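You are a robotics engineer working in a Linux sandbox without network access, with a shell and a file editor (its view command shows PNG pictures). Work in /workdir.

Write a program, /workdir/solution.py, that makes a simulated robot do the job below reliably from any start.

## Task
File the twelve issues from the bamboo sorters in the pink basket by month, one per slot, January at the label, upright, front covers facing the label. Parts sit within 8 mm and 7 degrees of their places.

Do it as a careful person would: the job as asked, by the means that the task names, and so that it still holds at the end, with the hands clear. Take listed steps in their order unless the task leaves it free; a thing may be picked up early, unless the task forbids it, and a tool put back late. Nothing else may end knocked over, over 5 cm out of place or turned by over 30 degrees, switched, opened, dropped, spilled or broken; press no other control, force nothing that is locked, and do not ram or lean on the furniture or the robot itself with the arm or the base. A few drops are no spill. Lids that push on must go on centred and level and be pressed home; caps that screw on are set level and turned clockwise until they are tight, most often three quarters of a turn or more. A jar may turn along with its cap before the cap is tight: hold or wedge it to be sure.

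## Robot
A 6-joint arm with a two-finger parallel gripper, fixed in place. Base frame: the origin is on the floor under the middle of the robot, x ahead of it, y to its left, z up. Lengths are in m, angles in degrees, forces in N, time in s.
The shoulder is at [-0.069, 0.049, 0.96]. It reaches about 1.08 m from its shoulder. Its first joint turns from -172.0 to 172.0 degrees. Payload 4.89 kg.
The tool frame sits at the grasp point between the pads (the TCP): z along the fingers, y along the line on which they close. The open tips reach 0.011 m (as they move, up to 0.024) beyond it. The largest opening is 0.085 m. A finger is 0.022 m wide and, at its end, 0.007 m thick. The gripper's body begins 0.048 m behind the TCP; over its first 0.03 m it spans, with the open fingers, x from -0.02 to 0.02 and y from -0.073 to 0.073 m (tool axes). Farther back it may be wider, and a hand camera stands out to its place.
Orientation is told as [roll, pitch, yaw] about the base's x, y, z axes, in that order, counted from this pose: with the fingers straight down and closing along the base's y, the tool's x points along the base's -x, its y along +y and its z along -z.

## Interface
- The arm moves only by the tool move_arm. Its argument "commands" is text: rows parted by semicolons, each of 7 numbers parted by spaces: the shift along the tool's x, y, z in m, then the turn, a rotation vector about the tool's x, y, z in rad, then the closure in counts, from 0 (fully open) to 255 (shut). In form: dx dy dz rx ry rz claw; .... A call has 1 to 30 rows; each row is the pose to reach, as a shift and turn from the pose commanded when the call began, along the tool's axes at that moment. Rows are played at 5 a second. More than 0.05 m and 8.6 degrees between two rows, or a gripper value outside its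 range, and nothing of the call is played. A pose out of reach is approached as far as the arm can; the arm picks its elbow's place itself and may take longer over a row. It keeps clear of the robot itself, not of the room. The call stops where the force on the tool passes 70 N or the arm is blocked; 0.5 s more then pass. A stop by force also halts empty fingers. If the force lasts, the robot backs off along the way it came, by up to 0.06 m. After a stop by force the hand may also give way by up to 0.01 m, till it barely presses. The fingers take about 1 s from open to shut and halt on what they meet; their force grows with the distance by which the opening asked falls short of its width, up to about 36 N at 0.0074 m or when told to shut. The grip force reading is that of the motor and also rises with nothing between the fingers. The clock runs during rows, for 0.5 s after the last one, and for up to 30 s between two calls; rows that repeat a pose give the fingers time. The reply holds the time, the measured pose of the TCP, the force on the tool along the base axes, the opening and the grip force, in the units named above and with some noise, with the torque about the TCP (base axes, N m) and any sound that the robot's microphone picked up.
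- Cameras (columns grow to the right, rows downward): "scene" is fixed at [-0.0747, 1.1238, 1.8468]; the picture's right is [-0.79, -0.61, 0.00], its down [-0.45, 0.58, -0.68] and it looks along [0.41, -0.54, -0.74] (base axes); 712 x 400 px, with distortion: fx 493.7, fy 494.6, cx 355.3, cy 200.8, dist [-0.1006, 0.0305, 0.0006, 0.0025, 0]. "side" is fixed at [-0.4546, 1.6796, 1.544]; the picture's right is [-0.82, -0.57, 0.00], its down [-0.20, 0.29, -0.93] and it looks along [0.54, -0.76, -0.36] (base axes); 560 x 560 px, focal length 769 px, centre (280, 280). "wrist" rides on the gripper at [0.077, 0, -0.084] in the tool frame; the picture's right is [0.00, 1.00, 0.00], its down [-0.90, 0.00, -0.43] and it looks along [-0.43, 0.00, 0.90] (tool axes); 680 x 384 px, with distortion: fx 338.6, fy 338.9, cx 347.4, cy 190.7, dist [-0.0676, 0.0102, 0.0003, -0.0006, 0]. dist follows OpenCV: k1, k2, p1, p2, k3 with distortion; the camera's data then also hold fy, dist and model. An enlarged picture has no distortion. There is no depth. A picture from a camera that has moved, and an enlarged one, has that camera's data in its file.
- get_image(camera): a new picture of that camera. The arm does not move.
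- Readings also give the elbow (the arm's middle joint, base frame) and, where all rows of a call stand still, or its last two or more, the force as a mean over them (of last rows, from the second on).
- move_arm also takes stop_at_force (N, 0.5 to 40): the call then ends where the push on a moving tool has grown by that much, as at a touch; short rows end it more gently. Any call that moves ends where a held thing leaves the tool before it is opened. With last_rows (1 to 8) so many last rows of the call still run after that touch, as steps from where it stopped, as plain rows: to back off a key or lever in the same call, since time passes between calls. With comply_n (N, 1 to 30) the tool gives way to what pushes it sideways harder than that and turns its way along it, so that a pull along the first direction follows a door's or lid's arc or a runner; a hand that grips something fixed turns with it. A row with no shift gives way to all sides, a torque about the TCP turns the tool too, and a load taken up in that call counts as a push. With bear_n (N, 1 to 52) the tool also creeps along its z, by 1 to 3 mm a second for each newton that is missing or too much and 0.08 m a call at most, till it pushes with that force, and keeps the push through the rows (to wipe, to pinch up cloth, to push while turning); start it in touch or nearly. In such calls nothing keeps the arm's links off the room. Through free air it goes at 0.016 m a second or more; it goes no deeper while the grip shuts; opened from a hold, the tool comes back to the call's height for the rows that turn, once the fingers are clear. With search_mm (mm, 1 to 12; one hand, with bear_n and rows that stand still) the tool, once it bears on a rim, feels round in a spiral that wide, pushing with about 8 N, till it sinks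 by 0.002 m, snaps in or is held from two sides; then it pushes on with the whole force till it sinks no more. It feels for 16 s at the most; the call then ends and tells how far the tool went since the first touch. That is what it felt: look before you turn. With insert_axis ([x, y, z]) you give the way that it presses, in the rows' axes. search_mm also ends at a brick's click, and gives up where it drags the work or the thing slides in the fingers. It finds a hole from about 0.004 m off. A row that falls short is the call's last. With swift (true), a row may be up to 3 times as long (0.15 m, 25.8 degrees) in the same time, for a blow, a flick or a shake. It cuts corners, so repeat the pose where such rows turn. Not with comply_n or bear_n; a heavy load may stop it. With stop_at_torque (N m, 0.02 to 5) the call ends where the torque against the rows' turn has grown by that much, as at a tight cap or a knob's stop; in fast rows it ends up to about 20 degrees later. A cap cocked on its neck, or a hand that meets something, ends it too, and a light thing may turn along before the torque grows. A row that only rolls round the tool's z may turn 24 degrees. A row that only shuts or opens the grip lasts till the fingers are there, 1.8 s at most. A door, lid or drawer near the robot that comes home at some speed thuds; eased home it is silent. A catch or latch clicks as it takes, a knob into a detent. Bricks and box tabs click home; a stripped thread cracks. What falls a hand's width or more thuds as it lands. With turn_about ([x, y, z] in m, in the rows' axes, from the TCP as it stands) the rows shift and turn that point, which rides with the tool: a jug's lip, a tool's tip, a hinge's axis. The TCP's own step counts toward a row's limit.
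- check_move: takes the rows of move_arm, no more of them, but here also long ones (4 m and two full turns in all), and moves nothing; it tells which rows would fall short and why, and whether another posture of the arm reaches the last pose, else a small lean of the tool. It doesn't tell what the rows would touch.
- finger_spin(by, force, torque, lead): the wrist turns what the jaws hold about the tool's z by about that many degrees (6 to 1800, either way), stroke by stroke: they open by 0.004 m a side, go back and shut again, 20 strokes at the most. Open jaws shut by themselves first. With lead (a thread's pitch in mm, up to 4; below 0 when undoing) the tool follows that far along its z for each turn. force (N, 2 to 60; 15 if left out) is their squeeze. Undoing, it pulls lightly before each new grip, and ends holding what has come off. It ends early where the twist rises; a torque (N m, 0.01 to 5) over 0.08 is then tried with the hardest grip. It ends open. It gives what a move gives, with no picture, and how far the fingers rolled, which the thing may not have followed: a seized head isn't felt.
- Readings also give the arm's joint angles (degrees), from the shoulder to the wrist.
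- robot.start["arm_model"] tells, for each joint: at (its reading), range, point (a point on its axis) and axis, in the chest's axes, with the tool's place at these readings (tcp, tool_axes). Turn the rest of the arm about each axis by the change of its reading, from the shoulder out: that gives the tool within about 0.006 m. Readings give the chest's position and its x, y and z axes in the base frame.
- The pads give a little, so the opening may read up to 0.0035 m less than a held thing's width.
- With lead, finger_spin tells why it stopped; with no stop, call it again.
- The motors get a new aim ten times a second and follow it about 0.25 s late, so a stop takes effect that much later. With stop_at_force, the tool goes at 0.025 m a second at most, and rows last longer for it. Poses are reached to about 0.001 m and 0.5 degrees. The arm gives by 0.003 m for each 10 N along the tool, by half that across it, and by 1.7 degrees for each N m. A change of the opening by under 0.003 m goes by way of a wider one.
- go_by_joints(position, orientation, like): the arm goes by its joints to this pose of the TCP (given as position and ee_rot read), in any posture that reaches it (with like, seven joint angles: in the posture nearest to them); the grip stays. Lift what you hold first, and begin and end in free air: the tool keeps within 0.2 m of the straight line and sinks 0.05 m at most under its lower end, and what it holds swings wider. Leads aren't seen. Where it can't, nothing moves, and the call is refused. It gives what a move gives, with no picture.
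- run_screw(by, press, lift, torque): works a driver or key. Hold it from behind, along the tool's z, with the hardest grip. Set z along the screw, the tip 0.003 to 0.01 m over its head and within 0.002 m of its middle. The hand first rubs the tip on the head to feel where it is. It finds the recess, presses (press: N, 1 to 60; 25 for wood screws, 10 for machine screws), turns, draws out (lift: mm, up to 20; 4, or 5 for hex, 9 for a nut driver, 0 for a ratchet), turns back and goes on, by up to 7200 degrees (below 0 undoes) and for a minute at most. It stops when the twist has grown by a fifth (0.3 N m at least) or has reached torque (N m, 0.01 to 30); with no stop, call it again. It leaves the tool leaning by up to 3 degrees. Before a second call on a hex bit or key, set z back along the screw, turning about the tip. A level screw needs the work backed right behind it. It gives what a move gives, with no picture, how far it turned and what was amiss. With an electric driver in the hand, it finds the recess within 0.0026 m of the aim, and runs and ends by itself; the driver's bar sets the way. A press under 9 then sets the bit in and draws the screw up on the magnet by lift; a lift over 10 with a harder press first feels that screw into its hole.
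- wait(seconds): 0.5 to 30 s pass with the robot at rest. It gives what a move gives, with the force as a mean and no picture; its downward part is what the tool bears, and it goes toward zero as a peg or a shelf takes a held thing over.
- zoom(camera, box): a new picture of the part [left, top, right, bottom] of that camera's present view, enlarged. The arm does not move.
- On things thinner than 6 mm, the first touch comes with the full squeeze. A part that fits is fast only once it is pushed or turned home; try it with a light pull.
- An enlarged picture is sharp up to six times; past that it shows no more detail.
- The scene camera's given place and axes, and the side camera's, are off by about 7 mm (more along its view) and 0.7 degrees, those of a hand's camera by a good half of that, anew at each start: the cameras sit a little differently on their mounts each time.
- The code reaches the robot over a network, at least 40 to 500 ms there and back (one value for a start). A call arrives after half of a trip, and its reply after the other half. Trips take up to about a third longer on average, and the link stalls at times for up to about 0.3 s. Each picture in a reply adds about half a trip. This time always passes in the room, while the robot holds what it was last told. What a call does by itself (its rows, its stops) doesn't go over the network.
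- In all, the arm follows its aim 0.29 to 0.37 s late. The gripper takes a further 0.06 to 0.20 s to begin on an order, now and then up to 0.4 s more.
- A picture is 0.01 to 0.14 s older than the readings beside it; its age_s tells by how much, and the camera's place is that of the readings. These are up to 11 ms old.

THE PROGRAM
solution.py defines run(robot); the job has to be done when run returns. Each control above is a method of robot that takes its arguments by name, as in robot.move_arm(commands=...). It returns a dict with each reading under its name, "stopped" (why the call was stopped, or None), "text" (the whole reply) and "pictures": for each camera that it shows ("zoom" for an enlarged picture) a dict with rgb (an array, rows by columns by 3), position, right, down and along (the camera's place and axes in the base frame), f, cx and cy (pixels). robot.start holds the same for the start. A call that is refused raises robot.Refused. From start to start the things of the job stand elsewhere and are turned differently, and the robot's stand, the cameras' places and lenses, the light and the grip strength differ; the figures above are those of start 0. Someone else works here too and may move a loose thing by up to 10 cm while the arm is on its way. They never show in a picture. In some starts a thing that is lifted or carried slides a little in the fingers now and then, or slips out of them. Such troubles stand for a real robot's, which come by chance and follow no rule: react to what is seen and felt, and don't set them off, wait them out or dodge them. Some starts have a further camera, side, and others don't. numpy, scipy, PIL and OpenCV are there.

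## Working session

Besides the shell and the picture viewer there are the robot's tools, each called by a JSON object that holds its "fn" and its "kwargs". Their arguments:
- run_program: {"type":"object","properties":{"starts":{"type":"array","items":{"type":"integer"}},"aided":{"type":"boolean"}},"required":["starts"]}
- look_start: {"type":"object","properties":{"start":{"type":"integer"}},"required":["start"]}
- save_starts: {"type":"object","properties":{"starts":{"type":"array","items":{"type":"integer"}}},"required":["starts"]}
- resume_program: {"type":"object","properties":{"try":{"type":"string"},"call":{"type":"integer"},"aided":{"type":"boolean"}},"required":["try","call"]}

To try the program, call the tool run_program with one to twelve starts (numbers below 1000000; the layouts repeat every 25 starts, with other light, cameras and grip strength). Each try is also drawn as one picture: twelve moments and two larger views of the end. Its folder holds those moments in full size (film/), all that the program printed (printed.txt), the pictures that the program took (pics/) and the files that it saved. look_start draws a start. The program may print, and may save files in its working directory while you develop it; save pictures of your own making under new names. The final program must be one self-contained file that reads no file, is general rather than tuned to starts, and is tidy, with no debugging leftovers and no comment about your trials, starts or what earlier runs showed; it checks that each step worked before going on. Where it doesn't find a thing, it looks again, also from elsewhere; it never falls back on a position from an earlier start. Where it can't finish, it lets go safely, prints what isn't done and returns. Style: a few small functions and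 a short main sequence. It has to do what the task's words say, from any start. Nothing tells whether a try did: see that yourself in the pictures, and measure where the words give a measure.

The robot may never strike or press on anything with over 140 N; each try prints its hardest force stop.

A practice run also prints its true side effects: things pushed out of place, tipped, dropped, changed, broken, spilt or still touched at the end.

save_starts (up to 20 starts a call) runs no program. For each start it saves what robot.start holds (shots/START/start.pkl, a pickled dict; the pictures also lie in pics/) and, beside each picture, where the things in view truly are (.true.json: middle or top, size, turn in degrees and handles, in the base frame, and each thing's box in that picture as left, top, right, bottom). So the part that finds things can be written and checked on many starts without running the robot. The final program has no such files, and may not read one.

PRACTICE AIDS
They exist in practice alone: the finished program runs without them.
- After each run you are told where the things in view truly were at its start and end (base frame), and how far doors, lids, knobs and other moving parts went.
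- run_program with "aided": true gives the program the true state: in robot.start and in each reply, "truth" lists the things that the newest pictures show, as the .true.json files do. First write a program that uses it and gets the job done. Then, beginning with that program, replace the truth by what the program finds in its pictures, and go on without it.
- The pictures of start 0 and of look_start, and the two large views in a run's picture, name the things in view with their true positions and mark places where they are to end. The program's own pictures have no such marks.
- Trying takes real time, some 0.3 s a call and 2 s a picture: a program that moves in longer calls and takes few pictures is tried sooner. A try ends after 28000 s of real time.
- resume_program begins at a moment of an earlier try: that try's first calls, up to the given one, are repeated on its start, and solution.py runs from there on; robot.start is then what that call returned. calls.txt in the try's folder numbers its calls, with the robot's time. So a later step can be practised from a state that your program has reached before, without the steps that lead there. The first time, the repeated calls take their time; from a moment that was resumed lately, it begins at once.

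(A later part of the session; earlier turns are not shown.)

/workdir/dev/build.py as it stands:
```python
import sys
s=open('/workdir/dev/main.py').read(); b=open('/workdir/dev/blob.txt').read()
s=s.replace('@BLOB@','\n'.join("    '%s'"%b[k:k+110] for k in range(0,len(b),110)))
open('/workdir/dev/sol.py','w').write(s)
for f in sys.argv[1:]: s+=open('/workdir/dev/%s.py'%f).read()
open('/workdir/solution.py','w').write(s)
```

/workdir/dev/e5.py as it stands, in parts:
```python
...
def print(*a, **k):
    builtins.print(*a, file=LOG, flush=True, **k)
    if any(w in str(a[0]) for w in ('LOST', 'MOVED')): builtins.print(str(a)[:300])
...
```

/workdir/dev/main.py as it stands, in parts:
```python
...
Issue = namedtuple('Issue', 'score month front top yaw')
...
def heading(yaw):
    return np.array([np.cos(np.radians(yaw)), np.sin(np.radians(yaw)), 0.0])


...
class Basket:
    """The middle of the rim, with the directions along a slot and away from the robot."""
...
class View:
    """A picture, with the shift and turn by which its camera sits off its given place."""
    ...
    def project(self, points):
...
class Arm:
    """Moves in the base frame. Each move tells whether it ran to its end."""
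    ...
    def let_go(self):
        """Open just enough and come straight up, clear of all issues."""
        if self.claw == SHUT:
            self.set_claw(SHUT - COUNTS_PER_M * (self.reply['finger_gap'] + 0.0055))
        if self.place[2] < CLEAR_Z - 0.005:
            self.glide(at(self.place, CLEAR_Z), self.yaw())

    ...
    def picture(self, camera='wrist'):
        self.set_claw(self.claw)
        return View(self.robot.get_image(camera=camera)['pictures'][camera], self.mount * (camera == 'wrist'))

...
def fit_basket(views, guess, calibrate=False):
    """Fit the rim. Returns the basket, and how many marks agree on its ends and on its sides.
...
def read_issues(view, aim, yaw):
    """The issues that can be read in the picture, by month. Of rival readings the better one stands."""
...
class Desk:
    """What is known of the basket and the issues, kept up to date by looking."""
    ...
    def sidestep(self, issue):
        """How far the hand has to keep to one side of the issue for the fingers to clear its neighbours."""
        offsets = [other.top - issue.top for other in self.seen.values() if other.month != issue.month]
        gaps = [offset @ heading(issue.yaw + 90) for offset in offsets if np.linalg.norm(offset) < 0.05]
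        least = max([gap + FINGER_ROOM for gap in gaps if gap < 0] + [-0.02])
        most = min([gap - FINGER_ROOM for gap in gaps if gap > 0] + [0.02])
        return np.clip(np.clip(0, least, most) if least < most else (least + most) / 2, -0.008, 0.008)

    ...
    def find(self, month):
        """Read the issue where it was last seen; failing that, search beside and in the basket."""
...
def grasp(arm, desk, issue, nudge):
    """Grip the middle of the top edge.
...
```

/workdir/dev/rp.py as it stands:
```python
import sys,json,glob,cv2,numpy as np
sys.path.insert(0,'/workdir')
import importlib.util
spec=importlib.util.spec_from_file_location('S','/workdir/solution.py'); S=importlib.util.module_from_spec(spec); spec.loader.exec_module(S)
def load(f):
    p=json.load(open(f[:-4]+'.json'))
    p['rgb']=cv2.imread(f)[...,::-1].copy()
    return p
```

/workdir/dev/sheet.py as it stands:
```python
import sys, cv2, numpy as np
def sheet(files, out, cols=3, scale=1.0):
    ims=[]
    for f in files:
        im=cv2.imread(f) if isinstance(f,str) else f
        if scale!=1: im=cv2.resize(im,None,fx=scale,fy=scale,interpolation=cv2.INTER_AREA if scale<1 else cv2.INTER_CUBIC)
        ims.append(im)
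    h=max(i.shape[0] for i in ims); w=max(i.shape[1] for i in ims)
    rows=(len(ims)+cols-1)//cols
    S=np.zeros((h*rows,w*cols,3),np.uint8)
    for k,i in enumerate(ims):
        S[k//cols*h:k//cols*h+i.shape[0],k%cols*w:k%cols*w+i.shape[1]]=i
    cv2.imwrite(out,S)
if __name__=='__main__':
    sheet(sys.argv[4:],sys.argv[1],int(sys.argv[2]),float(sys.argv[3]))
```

{"fn": "run_program", "kwargs": {"starts": [338,413,414,415,416,417,418,419,420,421,422,423]}}

```text
start 338: the program ran to its end; ended at 1010 s after 423 calls; force stops 0; side effects: none; picture: runs/023_start338/film.png
truly, at the start (base frame, m): slotted basket middle [0.513, 0.601, 0.769], turned -47.0 degrees; monthly issue middle [0.243, 0.721, 0.87], turned -45.0 degrees; monthly issue middle [0.269, 0.743, 0.87], turned -45.0 degrees; monthly issue middle [0.293, 0.767, 0.87], turned 135.0 degrees; monthly issue middle [0.315, 0.793, 0.87], turned 135.0 degrees; monthly issue middle [0.343, 0.813, 0.87], turned -45.0 degrees; monthly issue middle [0.365, 0.839, 0.87], turned -45.0 degrees; monthly issue middle [0.644, 0.327, 0.87], turned -53.0 degrees; monthly issue middle [0.672, 0.347, 0.87], turned -53.0 degrees; monthly issue middle [0.703, 0.362, 0.87], turned 127.0 degrees; monthly issue middle [0.73, 0.383, 0.87], turned -53.0 degrees; monthly issue middle [0.757, 0.403, 0.87], turned -53.0 degrees; monthly issue middle [0.783, 0.426, 0.87], turned -53.0 degrees
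truly, at the end (base frame, m): slotted basket middle [0.51, 0.601, 0.769], turned -47.0 degrees; monthly issue middle [0.521, 0.609, 0.866], turned -47.0 degrees; monthly issue middle [0.444, 0.537, 0.867], turned -47.0 degrees; monthly issue middle [0.583, 0.666, 0.866], turned -47.0 degrees; monthly issue middle [0.476, 0.565, 0.867], turned -47.0 degrees; monthly issue middle [0.553, 0.638, 0.866], turned -47.0 degrees; monthly issue middle [0.489, 0.581, 0.867], turned -47.0 degrees; monthly issue middle [0.568, 0.652, 0.866], turned -47.0 degrees; monthly issue middle [0.429, 0.523, 0.866], turned -47.0 degrees; monthly issue middle [0.506, 0.594, 0.866], turned -47.0 degrees; monthly issue middle [0.598, 0.679, 0.867], turned -47.0 degrees; monthly issue middle [0.46, 0.551, 0.867], turned -47.0 degrees; monthly issue middle [0.537, 0.623, 0.867], turned -47.0 degrees
truly, parts that move: front half of issue eighteen turns from 0 (shut) to 178 (open) degrees: -0 at the start, -0 to -0 on the way, -0 at the end; parcel scale tare button slides from 0 (shut) to 2 (open) mm: -0 at the start, -0 to -0 on the way, -0 at the end
All twelve are filed.

start 413: the program ran to its end; ended at 1317 s after 559 calls; force stops 0; side effects: none; picture: runs/023_start413/film.png
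truly, at the start (base frame, m): slotted basket middle [0.512, 0.602, 0.769], turned -47.0 degrees; monthly issue middle [0.243, 0.721, 0.87], turned -45.0 degrees; monthly issue middle [0.269, 0.743, 0.87], turned -45.0 degrees; monthly issue middle [0.293, 0.767, 0.87], turned 135.0 degrees; monthly issue middle [0.315, 0.793, 0.87], turned 135.0 degrees; monthly issue middle [0.343, 0.813, 0.87], turned -45.0 degrees; monthly issue middle [0.365, 0.839, 0.87], turned -45.0 degrees; monthly issue middle [0.644, 0.327, 0.87], turned -53.0 degrees; monthly issue middle [0.672, 0.347, 0.87], turned -53.0 degrees; monthly issue middle [0.702, 0.363, 0.87], turned 127.0 degrees; monthly issue middle [0.73, 0.383, 0.87], turned -53.0 degrees; monthly issue middle [0.757, 0.403, 0.87], turned -53.0 degrees; monthly issue middle [0.782, 0.426, 0.87], turned -53.0 degrees
truly, at the end (base frame, m): slotted basket middle [0.509, 0.599, 0.769], turned -47.0 degrees; monthly issue middle [0.519, 0.607, 0.867], turned -47.0 degrees; monthly issue middle [0.441, 0.533, 0.866], turned -46.0 degrees; monthly issue middle [0.58, 0.667, 0.866], turned -47.0 degrees; monthly issue middle [0.475, 0.564, 0.866], turned -47.0 degrees; monthly issue middle [0.55, 0.637, 0.866], turned -47.0 degrees; monthly issue middle [0.487, 0.581, 0.866], turned -47.0 degrees; monthly issue middle [0.566, 0.651, 0.866], turned -47.0 degrees; monthly issue middle [0.425, 0.519, 0.866], turned -47.0 degrees; monthly issue middle [0.502, 0.595, 0.866], turned -47.0 degrees; monthly issue middle [0.596, 0.68, 0.866], turned -47.0 degrees; monthly issue middle [0.458, 0.55, 0.866], turned -47.0 degrees; monthly issue middle [0.535, 0.623, 0.866], turned -47.0 degrees
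truly, parts that move: front half of issue eighteen turns from 0 (shut) to 178 (open) degrees: -0 at the start, -0 to -0 on the way, -0 at the end; parcel scale tare button slides from 0 (shut) to 2 (open) mm: -0 at the start, -0 to -0 on the way, -0 at the end
September slipped out of the fingers.
September slipped out of the fingers.
May was not gripped.
May was not gripped.
May was not gripped.
May was not gripped.
May was not gripped.
May was not gripped.
May was not gripped.
May was not gripped.
March slipped out of the fingers.
All twelve are filed.

start 414: the program ran to its end; ended at 496 s after 174 calls; force stops 0; side effects: none; picture: runs/023_start414/film.png
truly, at the start (base frame, m): slotted basket middle [0.476, 0.568, 0.769], turned -48.0 degrees; monthly issue middle [0.208, 0.686, 0.87], turned -45.0 degrees; monthly issue middle [0.234, 0.708, 0.87], turned -45.0 degrees; monthly issue middle [0.258, 0.732, 0.87], turned 135.0 degrees; monthly issue middle [0.28, 0.758, 0.87], turned 135.0 degrees; monthly issue middle [0.308, 0.778, 0.87], turned -45.0 degrees; monthly issue middle [0.33, 0.804, 0.87], turned -45.0 degrees; monthly issue middle [0.592, 0.312, 0.87], turned -51.0 degrees; monthly issue middle [0.618, 0.334, 0.87], turned -51.0 degrees; monthly issue middle [0.648, 0.351, 0.87], turned 129.0 degrees; monthly issue middle [0.675, 0.372, 0.87], turned -51.0 degrees; monthly issue middle [0.701, 0.394, 0.87], turned -51.0 degrees; monthly issue middle [0.726, 0.417, 0.87], turned -51.0 degrees
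truly, at the end (base frame, m): slotted basket middle [0.476, 0.568, 0.769], turned -48.0 degrees; monthly issue middle [0.208, 0.686, 0.87], turned -45.0 degrees; monthly issue middle [0.234, 0.707, 0.87], turned -45.0 degrees; monthly issue middle [0.549, 0.633, 0.867], turned -48.0 degrees; monthly issue middle [0.28, 0.758, 0.87], turned 135.0 degrees; monthly issue middle [0.499, 0.6, 0.912], turned -48.0 degrees; monthly issue middle [0.33, 0.804, 0.87], turned -45.0 degrees; monthly issue middle [0.532, 0.621, 0.866], turned -48.0 degrees; monthly issue middle [0.618, 0.334, 0.87], turned -51.0 degrees; monthly issue middle [0.648, 0.351, 0.87], turned 129.0 degrees; monthly issue middle [0.563, 0.648, 0.867], turned -48.0 degrees; monthly issue middle [0.701, 0.394, 0.87], turned -51.0 degrees; monthly issue middle [0.726, 0.417, 0.87], turned -51.0 degrees
truly, parts that move: parcel scale tare button slides from 0 (shut) to 2 (open) mm: -0 at the start, -0 to -0 on the way, -0 at the end; front half of issue eighteen turns from 0 (shut) to 178 (open) degrees: -0 at the start, -0 to -0 on the way, -0 at the end
September slipped out of the fingers.
Not filed: January, February, March, April, May, June, July, August, September

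start 415: the program ran to its end; ended at 928 s after 399 calls; force stops 0; side effects: none; picture: runs/023_start415/film.png
truly, at the start (base frame, m): slotted basket middle [0.453, 0.544, 0.769], turned -45.0 degrees; monthly issue middle [0.172, 0.65, 0.87], turned -45.0 degrees; monthly issue middle [0.198, 0.672, 0.87], turned -45.0 degrees; monthly issue middle [0.222, 0.696, 0.87], turned 135.0 degrees; monthly issue middle [0.244, 0.722, 0.87], turned 135.0 degrees; monthly issue middle [0.273, 0.742, 0.87], turned -45.0 degrees; monthly issue middle [0.295, 0.768, 0.87], turned -45.0 degrees; monthly issue middle [0.604, 0.233, 0.87], turned -28.0 degrees; monthly issue middle [0.62, 0.263, 0.87], turned -28.0 degrees; monthly issue middle [0.641, 0.29, 0.87], turned 152.0 degrees; monthly issue middle [0.657, 0.32, 0.87], turned -28.0 degrees; monthly issue middle [0.673, 0.35, 0.87], turned -28.0 degrees; monthly issue middle [0.687, 0.381, 0.87], turned -28.0 degrees; bamboo sorter middle [0.237, 0.711, 0.757], turned -45.0 degrees
truly, at the end (base frame, m): slotted basket middle [0.452, 0.544, 0.769], turned -45.0 degrees; monthly issue middle [0.462, 0.555, 0.866], turned -45.0 degrees; monthly issue middle [0.388, 0.479, 0.867], turned -45.0 degrees; monthly issue middle [0.521, 0.613, 0.867], turned -45.0 degrees; monthly issue middle [0.416, 0.507, 0.866], turned -45.0 degrees; monthly issue middle [0.491, 0.583, 0.867], turned -45.0 degrees; monthly issue middle [0.431, 0.521, 0.866], turned -45.0 degrees; monthly issue middle [0.506, 0.6, 0.866], turned -45.0 degrees; monthly issue middle [0.372, 0.461, 0.866], turned -45.0 degrees; monthly issue middle [0.444, 0.537, 0.866], turned -45.0 degrees; monthly issue middle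 [0.532, 0.627, 0.866], turned -45.0 degrees; monthly issue middle [0.4, 0.492, 0.866], turned -44.0 degrees; monthly issue middle [0.474, 0.567, 0.866], turned -44.0 degrees
truly, parts that move: parcel scale tare button slides from 0 (shut) to 2 (open) mm: -0 at the start, -0 to -0 on the way, -0 at the end; front half of issue eighteen turns from 0 (shut) to 178 (open) degrees: -0 at the start, -0 to -0 on the way, -0 at the end
All twelve are filed.

start 416: the program ran to its end; ended at 928 s after 420 calls; force stops 0; side effects: none; picture: runs/023_start416/film.png
truly, at the start (base frame, m): slotted basket middle [0.503, 0.537, 0.769], turned -44.0 degrees; monthly issue middle [0.243, 0.65, 0.87], turned -45.0 degrees; monthly issue middle [0.269, 0.672, 0.87], turned -45.0 degrees; monthly issue middle [0.293, 0.696, 0.87], turned 135.0 degrees; monthly issue middle [0.315, 0.722, 0.87], turned 135.0 degrees; monthly issue middle [0.343, 0.742, 0.87], turned -45.0 degrees; monthly issue middle [0.365, 0.768, 0.87], turned -45.0 degrees; monthly issue middle [0.649, 0.252, 0.87], turned -43.0 degrees; monthly issue middle [0.672, 0.277, 0.87], turned -43.0 degrees; monthly issue middle [0.7, 0.298, 0.87], turned 137.0 degrees; monthly issue middle [0.723, 0.323, 0.87], turned -43.0 degrees; monthly issue middle [0.746, 0.348, 0.87], turned -43.0 degrees; monthly issue middle [0.767, 0.375, 0.87], turned -43.0 degrees
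truly, at the end (base frame, m): slotted basket middle [0.502, 0.536, 0.769], turned -44.0 degrees; monthly issue middle [0.508, 0.545, 0.866], turned -43.0 degrees; monthly issue middle [0.437, 0.468, 0.866], turned -43.0 degrees; monthly issue middle [0.57, 0.607, 0.866], turned -44.0 degrees; monthly issue middle [0.468, 0.501, 0.867], turned -44.0 degrees; monthly issue middle [0.539, 0.579, 0.866], turned -44.0 degrees; monthly issue middle [0.481, 0.517, 0.867], turned -44.0 degrees; monthly issue middle [0.552, 0.591, 0.866], turned -44.0 degrees; monthly issue middle [0.423, 0.452, 0.866], turned -44.0 degrees; monthly issue middle [0.498, 0.531, 0.866], turned -44.0 degrees; monthly issue middle [0.582, 0.623, 0.867], turned -43.0 degrees; monthly issue middle [0.454, 0.485, 0.867], turned -44.0 degrees; monthly issue middle [0.525, 0.563, 0.867], turned -44.0 degrees
truly, parts that move: front half of issue eighteen turns from 0 (shut) to 178 (open) degrees: -0 at the start, -0 to -0 on the way, -0 at the end; parcel scale tare button slides from 0 (shut) to 2 (open) mm: -0 at the start, -0 to -0 on the way, -0 at the end
All twelve are filed.

start 417: the program ran to its end; ended at 976 s after 399 calls; force stops 0; side effects: none; picture: runs/023_start417/film.png
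truly, at the start (base frame, m): slotted basket middle [0.509, 0.598, 0.769], turned -46.0 degrees; monthly issue middle [0.239, 0.724, 0.87], turned -48.0 degrees; monthly issue middle [0.267, 0.745, 0.87], turned -48.0 degrees; monthly issue middle [0.292, 0.767, 0.87], turned 132.0 degrees; monthly issue middle [0.316, 0.792, 0.87], turned 132.0 degrees; monthly issue middle [0.345, 0.81, 0.87], turned -48.0 degrees; monthly issue middle [0.368, 0.835, 0.87], turned -48.0 degrees; monthly issue middle [0.635, 0.331, 0.87], turned -52.0 degrees; monthly issue middle [0.661, 0.352, 0.87], turned -52.0 degrees; monthly issue middle [0.692, 0.368, 0.87], turned 128.0 degrees; monthly issue middle [0.719, 0.389, 0.87], turned -52.0 degrees; monthly issue middle [0.745, 0.41, 0.87], turned -52.0 degrees; monthly issue middle [0.77, 0.434, 0.87], turned -52.0 degrees
truly, at the end (base frame, m): slotted basket middle [0.509, 0.598, 0.769], turned -46.0 degrees; monthly issue middle [0.519, 0.608, 0.866], turned -46.0 degrees; monthly issue middle [0.442, 0.536, 0.866], turned -46.0 degrees; monthly issue middle [0.581, 0.664, 0.866], turned -46.0 degrees; monthly issue middle [0.476, 0.562, 0.866], turned -46.0 degrees; monthly issue middle [0.55, 0.635, 0.867], turned -46.0 degrees; monthly issue middle [0.487, 0.58, 0.866], turned -46.0 degrees; monthly issue middle [0.565, 0.65, 0.866], turned -46.0 degrees; monthly issue middle [0.428, 0.519, 0.867], turned -46.0 degrees; monthly issue middle [0.504, 0.592, 0.866], turned -46.0 degrees; monthly issue middle [0.596, 0.679, 0.866], turned -46.0 degrees; monthly issue middle [0.457, 0.55, 0.866], turned -46.0 degrees; monthly issue middle [0.535, 0.621, 0.866], turned -46.0 degrees
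truly, parts that move: parcel scale tare button slides from 0 (shut) to 2 (open) mm: -0 at the start, -0 to -0 on the way, -0 at the end; front half of issue eighteen turns from 0 (shut) to 178 (open) degrees: -0 at the start, -0 to -0 on the way, -0 at the end
All twelve are filed.

start 418: the program ran to its end; ended at 957 s after 410 calls; force stops 0; side effects: none; picture: runs/023_start418/film.png
truly, at the start (base frame, m): slotted basket middle [0.586, 0.561, 0.769], turned -46.0 degrees; monthly issue middle [0.291, 0.672, 0.87], turned -52.0 degrees; monthly issue middle [0.32, 0.691, 0.87], turned -52.0 degrees; monthly issue middle [0.347, 0.712, 0.87], turned 128.0 degrees; monthly issue middle [0.371, 0.735, 0.87], turned 128.0 degrees; monthly issue middle [0.402, 0.752, 0.87], turned -52.0 degrees; monthly issue middle [0.426, 0.775, 0.87], turned -52.0 degrees; monthly issue middle [0.7, 0.247, 0.87], turned -38.0 degrees; monthly issue middle [0.721, 0.273, 0.87], turned -38.0 degrees; monthly issue middle [0.747, 0.296, 0.87], turned 142.0 degrees; monthly issue middle [0.768, 0.323, 0.87], turned -38.0 degrees; monthly issue middle [0.789, 0.35, 0.87], turned -38.0 degrees; monthly issue middle [0.807, 0.379, 0.87], turned -38.0 degrees
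truly, at the end (base frame, m): slotted basket middle [0.539, 0.503, 0.769], turned -46.0 degrees; monthly issue middle [0.549, 0.512, 0.867], turned -46.0 degrees; monthly issue middle [0.476, 0.438, 0.866], turned -46.0 degrees; monthly issue middle [0.608, 0.573, 0.866], turned -46.0 degrees; monthly issue middle [0.504, 0.47, 0.866], turned -46.0 degrees; monthly issue middle [0.581, 0.541, 0.866], turned -46.0 degrees; monthly issue middle [0.52, 0.482, 0.866], turned -46.0 degrees; monthly issue middle [0.594, 0.556, 0.867], turned -46.0 degrees; monthly issue middle [0.457, 0.422, 0.866], turned -46.0 degrees; monthly issue middle [0.534, 0.499, 0.866], turned -46.0 degrees; monthly issue middle [0.625, 0.586, 0.866], turned -46.0 degrees; monthly issue middle [0.489, 0.454, 0.866], turned -46.0 degrees; monthly issue middle [0.565, 0.527, 0.866], turned -46.0 degrees
truly, parts that move: parcel scale tare button slides from 0 (shut) to 2 (open) mm: -0 at the start, -0 to -0 on the way, -0 at the end; front half of issue eighteen turns from 0 (shut) to 178 (open) degrees: -0 at the start, -0 to -0 on the way, -0 at the end
All twelve are filed.

start 419: the program ran to its end; ended at 933 s after 417 calls; force stops 0; side effects: none; picture: runs/023_start419/film.png
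truly, at the start (base frame, m): slotted basket middle [0.494, 0.589, 0.769], turned -49.0 degrees; monthly issue middle [0.206, 0.685, 0.87], turned -41.0 degrees; monthly issue middle [0.23, 0.709, 0.87], turned -41.0 degrees; monthly issue middle [0.252, 0.735, 0.87], turned 139.0 degrees; monthly issue middle [0.272, 0.763, 0.87], turned 139.0 degrees; monthly issue middle [0.299, 0.785, 0.87], turned -41.0 degrees; monthly issue middle [0.319, 0.812, 0.87], turned -41.0 degrees; monthly issue middle [0.6, 0.306, 0.87], turned -50.0 degrees; monthly issue middle [0.627, 0.328, 0.87], turned -50.0 degrees; monthly issue middle [0.656, 0.345, 0.87], turned 130.0 degrees; monthly issue middle [0.683, 0.367, 0.87], turned -50.0 degrees; monthly issue middle [0.709, 0.389, 0.87], turned -50.0 degrees; monthly issue middle [0.733, 0.413, 0.87], turned -50.0 degrees
truly, at the end (base frame, m): slotted basket middle [0.494, 0.589, 0.769], turned -49.0 degrees; monthly issue middle [0.506, 0.597, 0.866], turned -49.0 degrees; monthly issue middle [0.426, 0.528, 0.867], turned -48.0 degrees; monthly issue middle [0.567, 0.655, 0.866], turned -49.0 degrees; monthly issue middle [0.458, 0.556, 0.866], turned -49.0 degrees; monthly issue middle [0.536, 0.626, 0.866], turned -48.0 degrees; monthly issue middle [0.473, 0.571, 0.866], turned -49.0 degrees; monthly issue middle [0.552, 0.64, 0.866], turned -49.0 degrees; monthly issue middle [0.408, 0.512, 0.866], turned -48.0 degrees; monthly issue middle [0.488, 0.586, 0.866], turned -49.0 degrees; monthly issue middle [0.582, 0.668, 0.867], turned -48.0 degrees; monthly issue middle [0.443, 0.542, 0.866], turned -49.0 degrees; monthly issue middle [0.521, 0.612, 0.866], turned -49.0 degrees
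truly, parts that move: parcel scale tare button slides from 0 (shut) to 2 (open) mm: -0 at the start, -0 to -0 on the way, -0 at the end; front half of issue eighteen turns from 0 (shut) to 178 (open) degrees: -0 at the start, -0 to -0 on the way, -0 at the end
All twelve are filed.

start 420: the program ran to its end; ended at 1014 s after 424 calls; force stops 0; side effects: none; picture: runs/023_start420/film.png
truly, at the start (base frame, m): slotted basket middle [0.483, 0.648, 0.769], turned -45.0 degrees; monthly issue middle [0.172, 0.721, 0.87], turned -45.0 degrees; monthly issue middle [0.198, 0.743, 0.87], turned -45.0 degrees; monthly issue middle [0.222, 0.767, 0.87], turned 135.0 degrees; monthly issue middle [0.244, 0.793, 0.87], turned 135.0 degrees; monthly issue middle [0.273, 0.813, 0.87], turned -45.0 degrees; monthly issue middle [0.295, 0.839, 0.87], turned -45.0 degrees; monthly issue middle [0.565, 0.344, 0.87], turned -62.0 degrees; monthly issue middle [0.595, 0.36, 0.87], turned -62.0 degrees; monthly issue middle [0.628, 0.371, 0.87], turned 118.0 degrees; monthly issue middle [0.658, 0.387, 0.87], turned -62.0 degrees; monthly issue middle [0.688, 0.403, 0.87], turned -62.0 degrees; monthly issue middle [0.717, 0.422, 0.87], turned -62.0 degrees; bamboo sorter middle [0.237, 0.781, 0.757], turned -45.0 degrees
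truly, at the end (base frame, m): slotted basket middle [0.481, 0.649, 0.769], turned -44.0 degrees; monthly issue middle [0.492, 0.658, 0.866], turned -44.0 degrees; monthly issue middle [0.418, 0.582, 0.867], turned -44.0 degrees; monthly issue middle [0.549, 0.719, 0.867], turned -44.0 degrees; monthly issue middle [0.446, 0.614, 0.867], turned -44.0 degrees; monthly issue middle [0.521, 0.688, 0.866], turned -44.0 degrees; monthly issue middle [0.462, 0.629, 0.866], turned -44.0 degrees; monthly issue middle [0.535, 0.704, 0.866], turned -44.0 degrees; monthly issue middle [0.405, 0.567, 0.866], turned -44.0 degrees; monthly issue middle [0.475, 0.645, 0.866], turned -44.0 degrees; monthly issue middle [0.561, 0.732, 0.866], turned -44.0 degrees; monthly issue middle [0.433, 0.597, 0.867], turned -44.0 degrees; monthly issue middle [0.507, 0.673, 0.866], turned -44.0 degrees
truly, parts that move: parcel scale tare button slides from 0 (shut) to 2 (open) mm: -0 at the start, -0 to -0 on the way, -0 at the end; front half of issue eighteen turns from 0 (shut) to 178 (open) degrees: -0 at the start, -0 to -0 on the way, -0 at the end
All twelve are filed.

start 421: the program ran to its end; ended at 1065 s after 449 calls; force stops 0; side effects: none; picture: runs/023_start421/film.png
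truly, at the start (base frame, m): slotted basket middle [0.48, 0.558, 0.769], turned -41.0 degrees; monthly issue middle [0.163, 0.661, 0.87], turned -46.0 degrees; monthly issue middle [0.189, 0.683, 0.87], turned -46.0 degrees; monthly issue middle [0.214, 0.706, 0.87], turned 134.0 degrees; monthly issue middle [0.236, 0.732, 0.87], turned 134.0 degrees; monthly issue middle [0.265, 0.751, 0.87], turned -46.0 degrees; monthly issue middle [0.287, 0.777, 0.87], turned -46.0 degrees; monthly issue middle [0.549, 0.25, 0.87], turned -50.0 degrees; monthly issue middle [0.575, 0.272, 0.87], turned -50.0 degrees; monthly issue middle [0.605, 0.29, 0.87], turned 130.0 degrees; monthly issue middle [0.631, 0.312, 0.87], turned -50.0 degrees; monthly issue middle [0.657, 0.334, 0.87], turned -50.0 degrees; monthly issue middle [0.681, 0.358, 0.87], turned -50.0 degrees
truly, at the end (base frame, m): slotted basket middle [0.48, 0.558, 0.769], turned -41.0 degrees; monthly issue middle [0.489, 0.567, 0.867], turned -41.0 degrees; monthly issue middle [0.422, 0.487, 0.866], turned -41.0 degrees; monthly issue middle [0.545, 0.631, 0.866], turned -41.0 degrees; monthly issue middle [0.45, 0.519, 0.866], turned -41.0 degrees; monthly issue middle [0.517, 0.599, 0.866], turned -41.0 degrees; monthly issue middle [0.461, 0.536, 0.867], turned -41.0 degrees; monthly issue middle [0.532, 0.614, 0.866], turned -41.0 degrees; monthly issue middle [0.405, 0.469, 0.866], turned -41.0 degrees; monthly issue middle [0.475, 0.552, 0.867], turned -41.0 degrees; monthly issue middle [0.556, 0.648, 0.866], turned -41.0 degrees; monthly issue middle [0.433, 0.505, 0.866], turned -41.0 degrees; monthly issue middle [0.503, 0.583, 0.866], turned -41.0 degrees
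truly, parts that move: parcel scale tare button slides from 0 (shut) to 2 (open) mm: -0 at the start, -0 to -0 on the way, -0 at the end; front half of issue eighteen turns from 0 (shut) to 178 (open) degrees: -0 at the start, -0 to -0 on the way, -0 at the end; front half of issue sixteen turns from 0 (shut) to 178 (open) degrees: -0 at the start, -0 to -0 on the way, -0 at the end
November slipped out of the fingers.
July slipped out of the fingers.
All twelve are filed.

start 422: the program ran to its end; ended at 1149 s after 447 calls; force stops 0; side effects: none; picture: runs/023_start422/film.png
truly, at the start (base frame, m): slotted basket middle [0.496, 0.583, 0.769], turned -42.0 degrees; monthly issue middle [0.208, 0.686, 0.87], turned -45.0 degrees; monthly issue middle [0.234, 0.708, 0.87], turned -45.0 degrees; monthly issue middle [0.258, 0.732, 0.87], turned 135.0 degrees; monthly issue middle [0.28, 0.758, 0.87], turned 135.0 degrees; monthly issue middle [0.308, 0.778, 0.87], turned -45.0 degrees; monthly issue middle [0.33, 0.804, 0.87], turned -45.0 degrees; monthly issue middle [0.587, 0.298, 0.87], turned -44.0 degrees; monthly issue middle [0.611, 0.322, 0.87], turned -44.0 degrees; monthly issue middle [0.639, 0.342, 0.87], turned 136.0 degrees; monthly issue middle [0.662, 0.367, 0.87], turned -44.0 degrees; monthly issue middle [0.686, 0.391, 0.87], turned -44.0 degrees; monthly issue middle [0.707, 0.418, 0.87], turned -44.0 degrees; bamboo sorter middle [0.272, 0.746, 0.757], turned -45.0 degrees
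truly, at the end (base frame, m): slotted basket middle [0.496, 0.583, 0.769], turned -42.0 degrees; monthly issue middle [0.505, 0.593, 0.866], turned -42.0 degrees; monthly issue middle [0.434, 0.515, 0.867], turned -42.0 degrees; monthly issue middle [0.561, 0.656, 0.866], turned -42.0 degrees; monthly issue middle [0.461, 0.548, 0.867], turned -42.0 degrees; monthly issue middle [0.533, 0.625, 0.866], turned -42.0 degrees; monthly issue middle [0.478, 0.561, 0.867], turned -42.0 degrees; monthly issue middle [0.548, 0.64, 0.866], turned -42.0 degrees; monthly issue middle [0.418, 0.497, 0.866], turned -42.0 degrees; monthly issue middle [0.491, 0.578, 0.866], turned -42.0 degrees; monthly issue middle [0.576, 0.671, 0.866], turned -42.0 degrees; monthly issue middle [0.447, 0.533, 0.866], turned -42.0 degrees; monthly issue middle [0.518, 0.609, 0.867], turned -42.0 degrees
truly, parts that move: front half of issue eighteen turns from 0 (shut) to 178 (open) degrees: -0 at the start, -0 to -0 on the way, -0 at the end; parcel scale tare button slides from 0 (shut) to 2 (open) mm: -0 at the start, -0 to -0 on the way, -0 at the end
November slipped out of the fingers.
September slipped out of the fingers.
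February slipped out of the fingers.
All twelve are filed.

start 423: the program ran to its end; ended at 1139 s after 439 calls; force stops 0; side effects: none; picture: runs/023_start423/film.png
truly, at the start (base frame, m): slotted basket middle [0.457, 0.629, 0.769], turned -43.0 degrees; monthly issue middle [0.172, 0.721, 0.87], turned -45.0 degrees; monthly issue middle [0.198, 0.743, 0.87], turned -45.0 degrees; monthly issue middle [0.222, 0.767, 0.87], turned 135.0 degrees; monthly issue middle [0.244, 0.793, 0.87], turned 135.0 degrees; monthly issue middle [0.273, 0.813, 0.87], turned -45.0 degrees; monthly issue middle [0.295, 0.839, 0.87], turned -45.0 degrees; monthly issue middle [0.545, 0.343, 0.87], turned -44.0 degrees; monthly issue middle [0.569, 0.367, 0.87], turned -44.0 degrees; monthly issue middle [0.597, 0.388, 0.87], turned 136.0 degrees; monthly issue middle [0.621, 0.412, 0.87], turned -44.0 degrees; monthly issue middle [0.645, 0.436, 0.87], turned -44.0 degrees; monthly issue middle [0.666, 0.463, 0.87], turned -44.0 degrees; bamboo sorter middle [0.604, 0.399, 0.757], turned -44.0 degrees
truly, at the end (base frame, m): slotted basket middle [0.457, 0.629, 0.769], turned -43.0 degrees; monthly issue middle [0.467, 0.639, 0.866], turned -43.0 degrees; monthly issue middle [0.395, 0.562, 0.867], turned -43.0 degrees; monthly issue middle [0.526, 0.699, 0.866], turned -43.0 degrees; monthly issue middle [0.425, 0.593, 0.866], turned -43.0 degrees; monthly issue middle [0.495, 0.669, 0.866], turned -43.0 degrees; monthly issue middle [0.438, 0.608, 0.866], turned -43.0 degrees; monthly issue middle [0.51, 0.685, 0.866], turned -43.0 degrees; monthly issue middle [0.378, 0.544, 0.866], turned -43.0 degrees; monthly issue middle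 [0.449, 0.618, 0.867], turned -43.0 degrees; monthly issue middle [0.539, 0.716, 0.866], turned -43.0 degrees; monthly issue middle [0.41, 0.576, 0.867], turned -43.0 degrees; monthly issue middle [0.482, 0.653, 0.867], turned -43.0 degrees
truly, parts that move: front half of issue eighteen turns from 0 (shut) to 178 (open) degrees: -0 at the start, -0 to -0 on the way, -0 at the end; parcel scale tare button slides from 0 (shut) to 2 (open) mm: -0 at the start, -0 to -0 on the way, -0 at the end
June stood in its slot when filed, but cannot be read at the last look.
All twelve are filed.
```

```bash
cd /workdir && sed -n 118,142p runs/023_start414/calls.txt | tr '\n' ';'; python3 - <<'E'
import sys,cv2,glob,json,numpy as np
sys.path.insert(0,'dev')
from sheet import sheet
ims=[]
fs=sorted(glob.glob('runs/023_start414/pics/*wrist.png'))
print([ (f[-13:-10]) for f in fs[-20:]])
for f in fs[-17:-9]:
    im=cv2.imread(f)
    im=(255*(im/255.)**0.8).astype(np.uint8)
    cv2.putText(im,f[-13:-10],(5,20),0,0.6,(0,255,255),2)
    ims.append(im)
sheet(ims,'/workdir/view/a.png',2,1)
E
```

```text
118 290.2 s move_arm;119 292.1 s move_arm;120 292.4 s get_image;121 301.1 s move_arm;122 302.8 s move_arm;123 304.5 s move_arm;124 306.3 s move_arm;125 307.7 s move_arm;126 312.2 s move_arm;127 316.1 s move_arm;128 317.2 s move_arm;129 317.4 s get_image;130 319.0 s move_arm;131 321.1 s move_arm;132 322.9 s move_arm;133 326.1 s move_arm;134 327.2 s move_arm;135 327.4 s get_image;136 329.8 s move_arm;137 330.9 s move_arm;138 331.1 s get_image;139 338.1 s move_arm;140 339.1 s move_arm;141 339.4 s get_image;142 347.6 s move_arm;['124', '130', '141', '144', '148', '158', '165', '168', '171', '175', '178', '182', '185', '189', '192', '196', '199', '203', '206', '210']
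```

View /workdir/view/a.png

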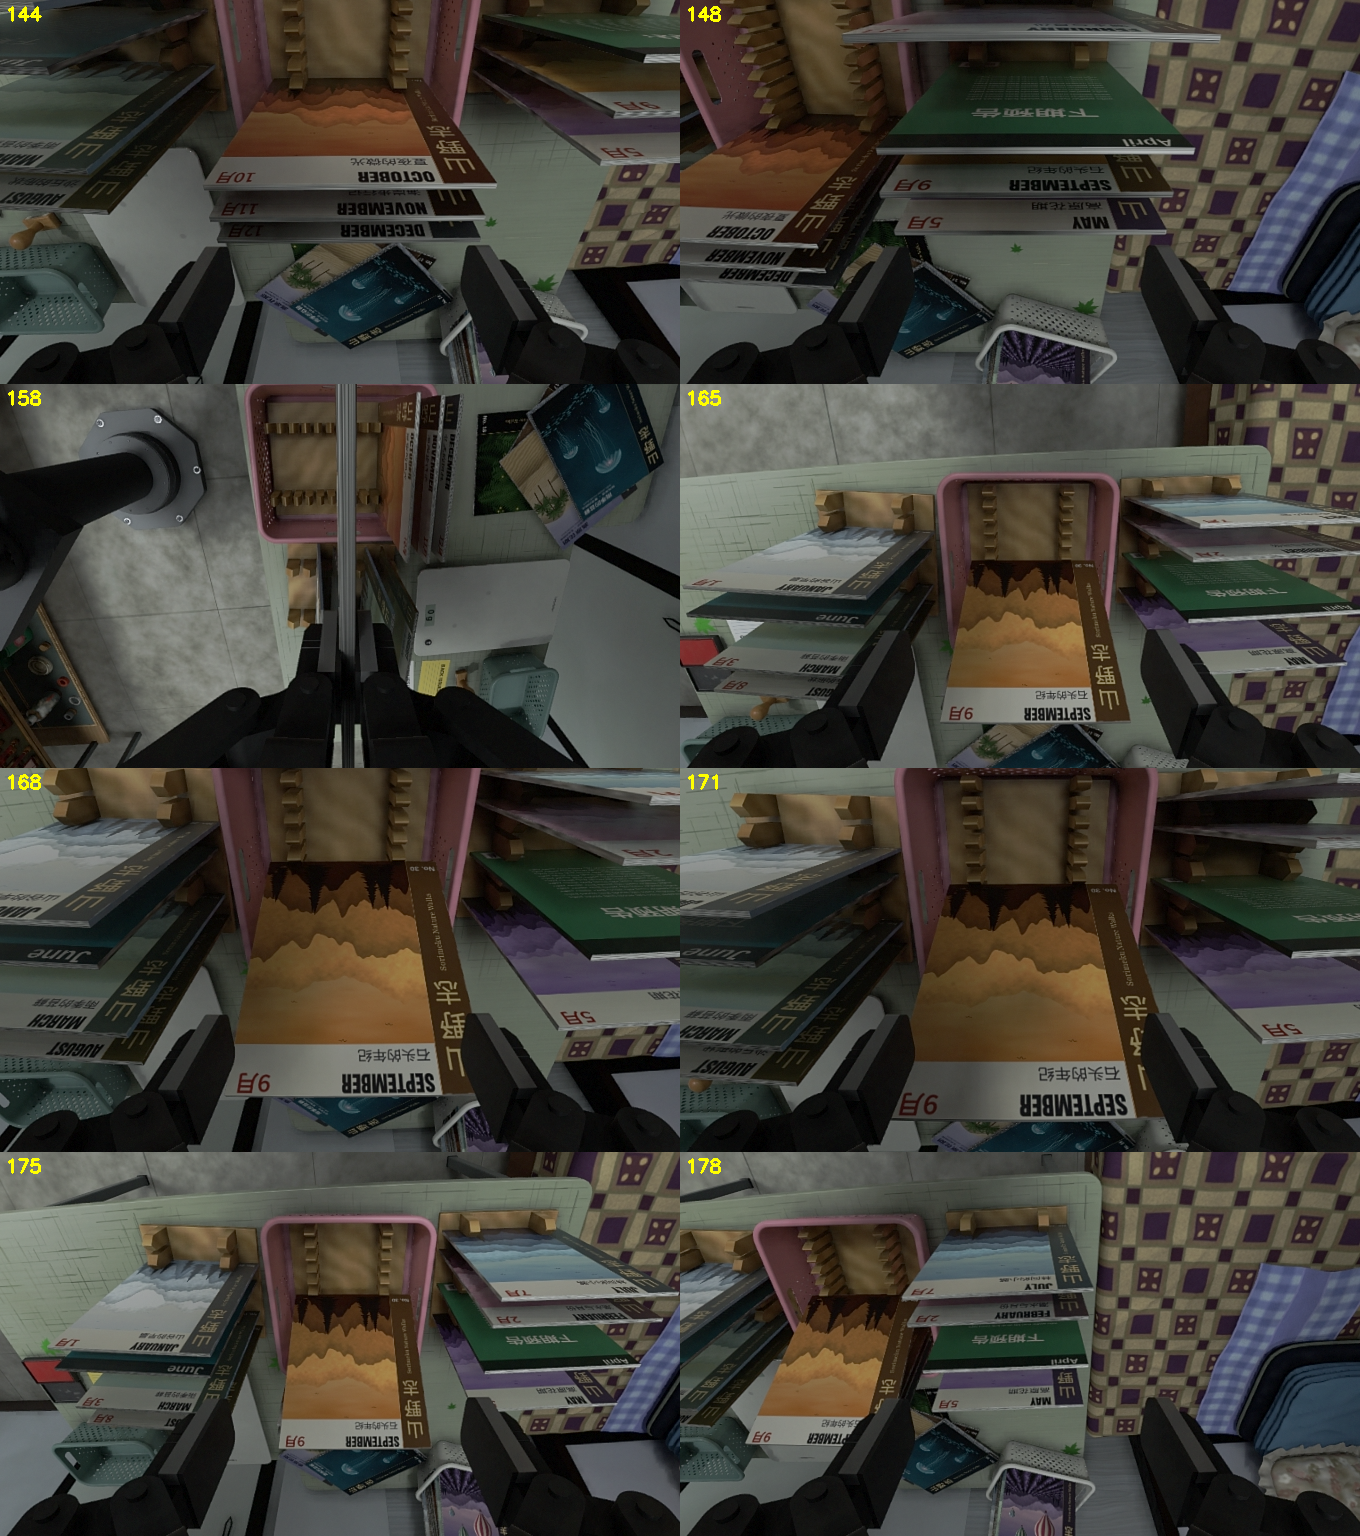

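View /workdir/runs/023_start414/film.png

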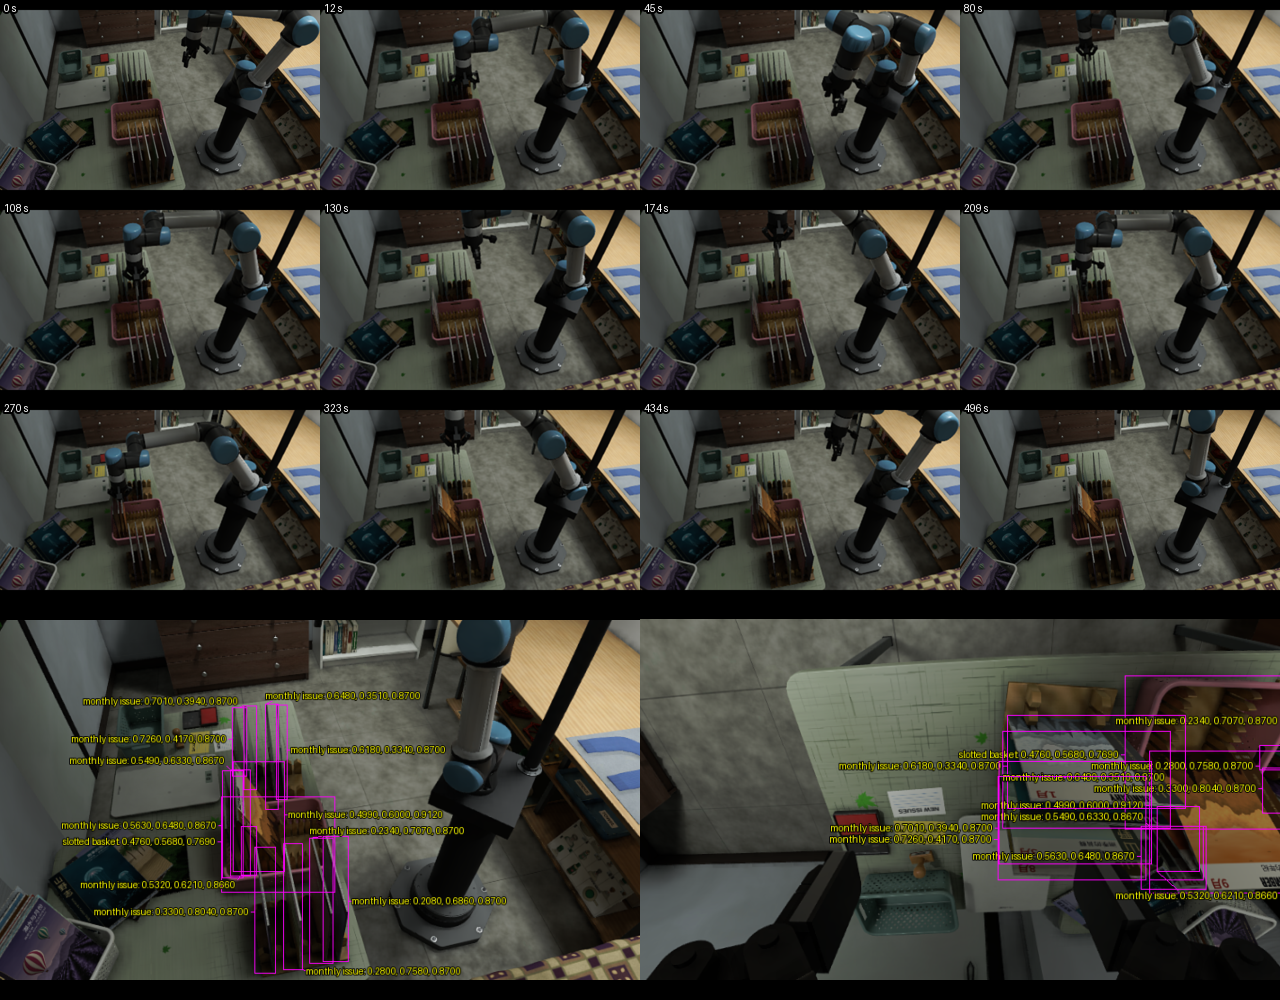

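```bash
cd /workdir && cat > dev/t35.py <<'E'
from rp import *
from sheet import sheet
d='/workdir/runs/023_start413/'
C=[l.split() for l in open(d+'calls.txt')]
G=[int(c[0]) for c in C if c[3]=='get_image'][1:]
fs=sorted(glob.glob(d+'pics/*wrist.png'))[1:]
print(len(G),len(fs))
print(' '.join('%d(%s,+%d)'%(g,f[-13:-10],g-p) for g,p,f in zip(G[1:],G,fs[1:]) if 280<g<440))
E
python3 dev/t35.py 2>&1 || (cd dev && python3 t35.py); head -3 runs/023_start413/calls.txt
```

```text
101 101
281(322,+5) 291(332,+10) 294(335,+3) 297(338,+3) 305(347,+8) 308(350,+3) 315(357,+7) 318(360,+3) 326(369,+8) 329(372,+3) 337(381,+8) 340(384,+3) 348(392,+8) 351(395,+3) 359(404,+8) 362(407,+3) 370(415,+8) 373(418,+3) 381(427,+8) 384(430,+3) 393(439,+9) 398(445,+5) 408(455,+10) 411(458,+3) 414(461,+3) 423(471,+9) 428(476,+5) 438(486,+10)
1 1.0 s move_arm
2 1.2 s get_image
3 6.0 s move_arm
```

```bash
cd /workdir && sed -n 296,320p runs/023_start413/calls.txt | tr '\n' ';'; echo; sed -n 382,392p runs/023_start413/calls.txt | tr '\n' ';'; cat > dev/t36.py <<'E'
from rp import *
from sheet import sheet
d='/workdir/runs/023_start413/pics/'
w=sorted(glob.glob(d+'*wrist.png'))
g=S.Basket(0.512,0.602,-47); V=[S.View(load(f)) for f in w[2:5]]
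b,e,s=S.fit_basket(V,g,calibrate=True); mount=V[0].mount; print('\n',b.middle,b.yaw,e,s,mount*1000)
ims=[]
true=np.array([0.365,0.839,1.007])
for n in (338,350,360,372,384,395,407,418,430):
    v=S.View(load(d+'%d_wrist.png'%n),mount)
    F=S.read_issues(v,true,-45)
    print(n,np.round(v.eye,3),[(m,i.front,round(i.score,2),round(i.yaw,1),round(1000*(i.top-true)@S.heading(45),1),round(1000*(i.top-true)@S.heading(-45),1)) for m,i in F.items()])
    if n in (338,350,430,360):
        im=np.ascontiguousarray(v.picture['rgb'][...,::-1]); cv2.putText(im,str(n),(5,20),0,0.6,(0,255,255),2)
        i=F[5]
        for k in (-0.1025,0,0.1025): cv2.circle(im,tuple(v.project(i.top+k*S.heading(i.yaw)).astype(int).tolist()),2,(0,255,0),-1)
        ims.append(im)
sheet(ims,'/workdir/view/a.png',2,1)
E
cd dev && python3 t36.py
```

```text
296 722.6 s move_arm;297 722.8 s get_image;298 732.3 s move_arm;299 734.0 s move_arm;300 735.9 s move_arm;301 738.0 s move_arm;302 739.5 s move_arm;303 742.7 s move_arm;304 743.7 s move_arm;305 743.9 s get_image;306 747.1 s move_arm;307 748.1 s move_arm;308 748.3 s get_image;309 757.9 s move_arm;310 759.6 s move_arm;311 761.0 s move_arm;312 762.2 s move_arm;313 765.5 s move_arm;314 766.5 s move_arm;315 766.7 s get_image;316 769.8 s move_arm;317 770.8 s move_arm;318 771.0 s get_image;319 780.2 s move_arm;320 782.0 s move_arm;
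382 921.8 s move_arm;383 922.8 s move_arm;384 923.0 s get_image;385 931.1 s move_arm;386 932.8 s move_arm;387 934.4 s move_arm;388 936.4 s move_arm;389 937.8 s move_arm;390 942.3 s move_arm;391 946.3 s move_arm;392 947.3 s move_arm;
 [0.51180908 0.60037778 0.818     ] -46.72916335729753 197.4330127018922 124.56698729810779 [-3.18108273 -0.62030586  1.70820997  7.72164975  1.35009791 -0.07180015]
338 [0.273 0.743 1.195] [(4, False, np.float64(0.88), -45.6, np.float64(-73.8), np.float64(-2.8)), (5, True, np.float64(0.82), np.float64(-44.5), np.float64(-4.9), np.float64(0.0))]
350 [0.273 0.744 1.193] [(4, False, np.float64(0.85), -45, np.float64(-73.0), np.float64(-3.0)), (5, True, np.float64(0.82), -44.4, np.float64(-10.0), np.float64(0.1))]
360 [0.268 0.742 1.195] [(5, True, np.float64(0.81), np.float64(-44.5), np.float64(-9.7), np.float64(0.1)), (4, False, np.float64(0.79), np.float64(-43.9), np.float64(-71.7), np.float64(-2.6))]
372 [0.269 0.743 1.199] [(4, False, np.float64(0.86), -44.4, np.float64(-72.3), np.float64(-3.2)), (5, True, np.float64(0.82), -44.4, np.float64(-10.3), np.float64(0.1))]
384 [0.267 0.739 1.196] [(4, False, np.float64(0.85), -45.6, np.float64(-73.8), np.float64(-2.8)), (5, True, np.float64(0.83), -45, np.float64(-9.8), np.float64(0.0))]
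395 [0.271 0.74  1.196] [(4, False, np.float64(0.82), -45, np.float64(-73.7), np.float64(-3.0)), (5, True, np.float64(0.8), -45, np.float64(-9.7), np.float64(0.0))]
407 [0.268 0.743 1.194] [(4, False, np.float64(0.87), -45.6, np.float64(-74.5), np.float64(-2.8)), (5, True, np.float64(0.82), -44.4, np.float64(-10.5), np.float64(0.1))]
418 [0.269 0.742 1.199] [(4, False, np.float64(0.88), -45.6, np.float64(-74.2), np.float64(-2.8)), (5, True, np.float64(0.82), -44.4, np.float64(-10.3), np.float64(0.1))]
430 [0.268 0.742 1.195] [(4, False, np.float64(0.88), -45, np.float64(-66.7), np.float64(-3.0)), (5, True, np.float64(0.85), -45, np.float64(3.3), np.float64(0.0))]
```

View /workdir/view/a.png

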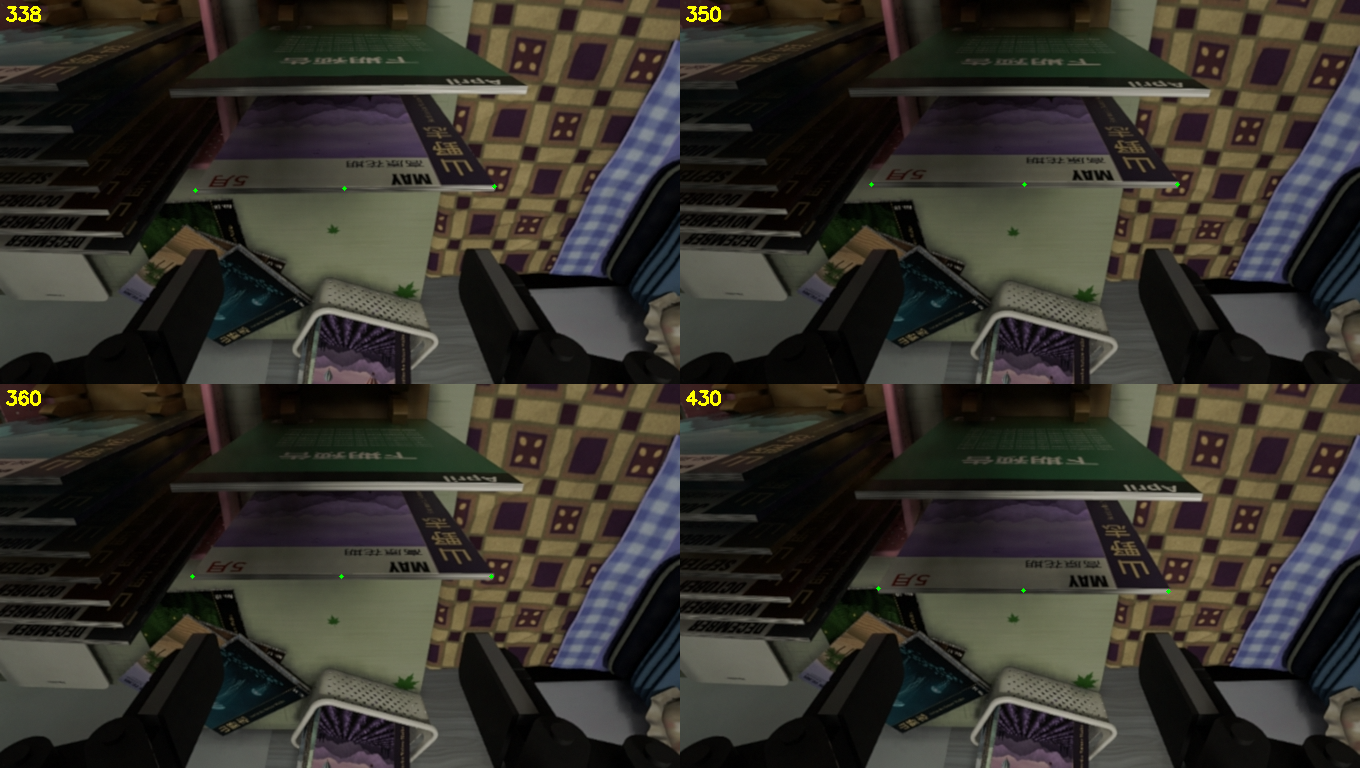

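```bash
cd /workdir && cp solution.py dev/solution_023.py && cp dev/main.py dev/main_023.py && cat > dev/res413.py <<'E'


class _R:
    def __init__(s, r): s.r, s.start, s.Refused = r, r.start, r.Refused
    def move_arm(s, **k):
        o = s.r.move_arm(**k)
        import traceback as tb
        who = [f.name for f in tb.extract_stack()][-4:-2]
        if 'grasp' in [f.name for f in tb.extract_stack()]:
            p = np.array(o['position']) - [0.365, 0.839, 1.007]
            print(who, k['commands'].count(';') + 1, 'u %.1f z %.1f' % (1000 * p @ heading(45), 1000 * p[2]), o['ee_rot'], o['contact_force'], o['finger_gap'], o['stopped'], [l for l in o['text'].split('\n') if 'reach' in l or 'short' in l])
        return o
    def get_image(s, **k): return s.r.get_image(**k)
def run(robot):
    arm = Arm(_R(robot))
    arm.mount = np.array([-3.18108273, -0.62030586, 1.70820997, 7.72164975, 1.35009791, -0.07180015]) / 1000
    desk = Desk.__new__(Desk)
    desk.arm, desk.drawn, desk.label_near, desk.basket = arm, 0.0, True, Basket(0.509, 0.598, -46.8)
    desk.seen = {5: Issue(1, 5, True, np.array([0.365, 0.839, 1.007]) - 0.005 * heading(45), -45)}
    for k in range(3):
        issue = desk.find(5)
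        print('top u %.1f' % (1000 * (issue.top - [0.365, 0.839, 1.007]) @ heading(45)), desk.sidestep(issue))
        if grasp(arm, desk, issue, (0, -0.005, 0.005)[k]): print('gripped'); break
    arm.let_go()
E
python3 dev/build.py res413
```

```text
(no output)
```

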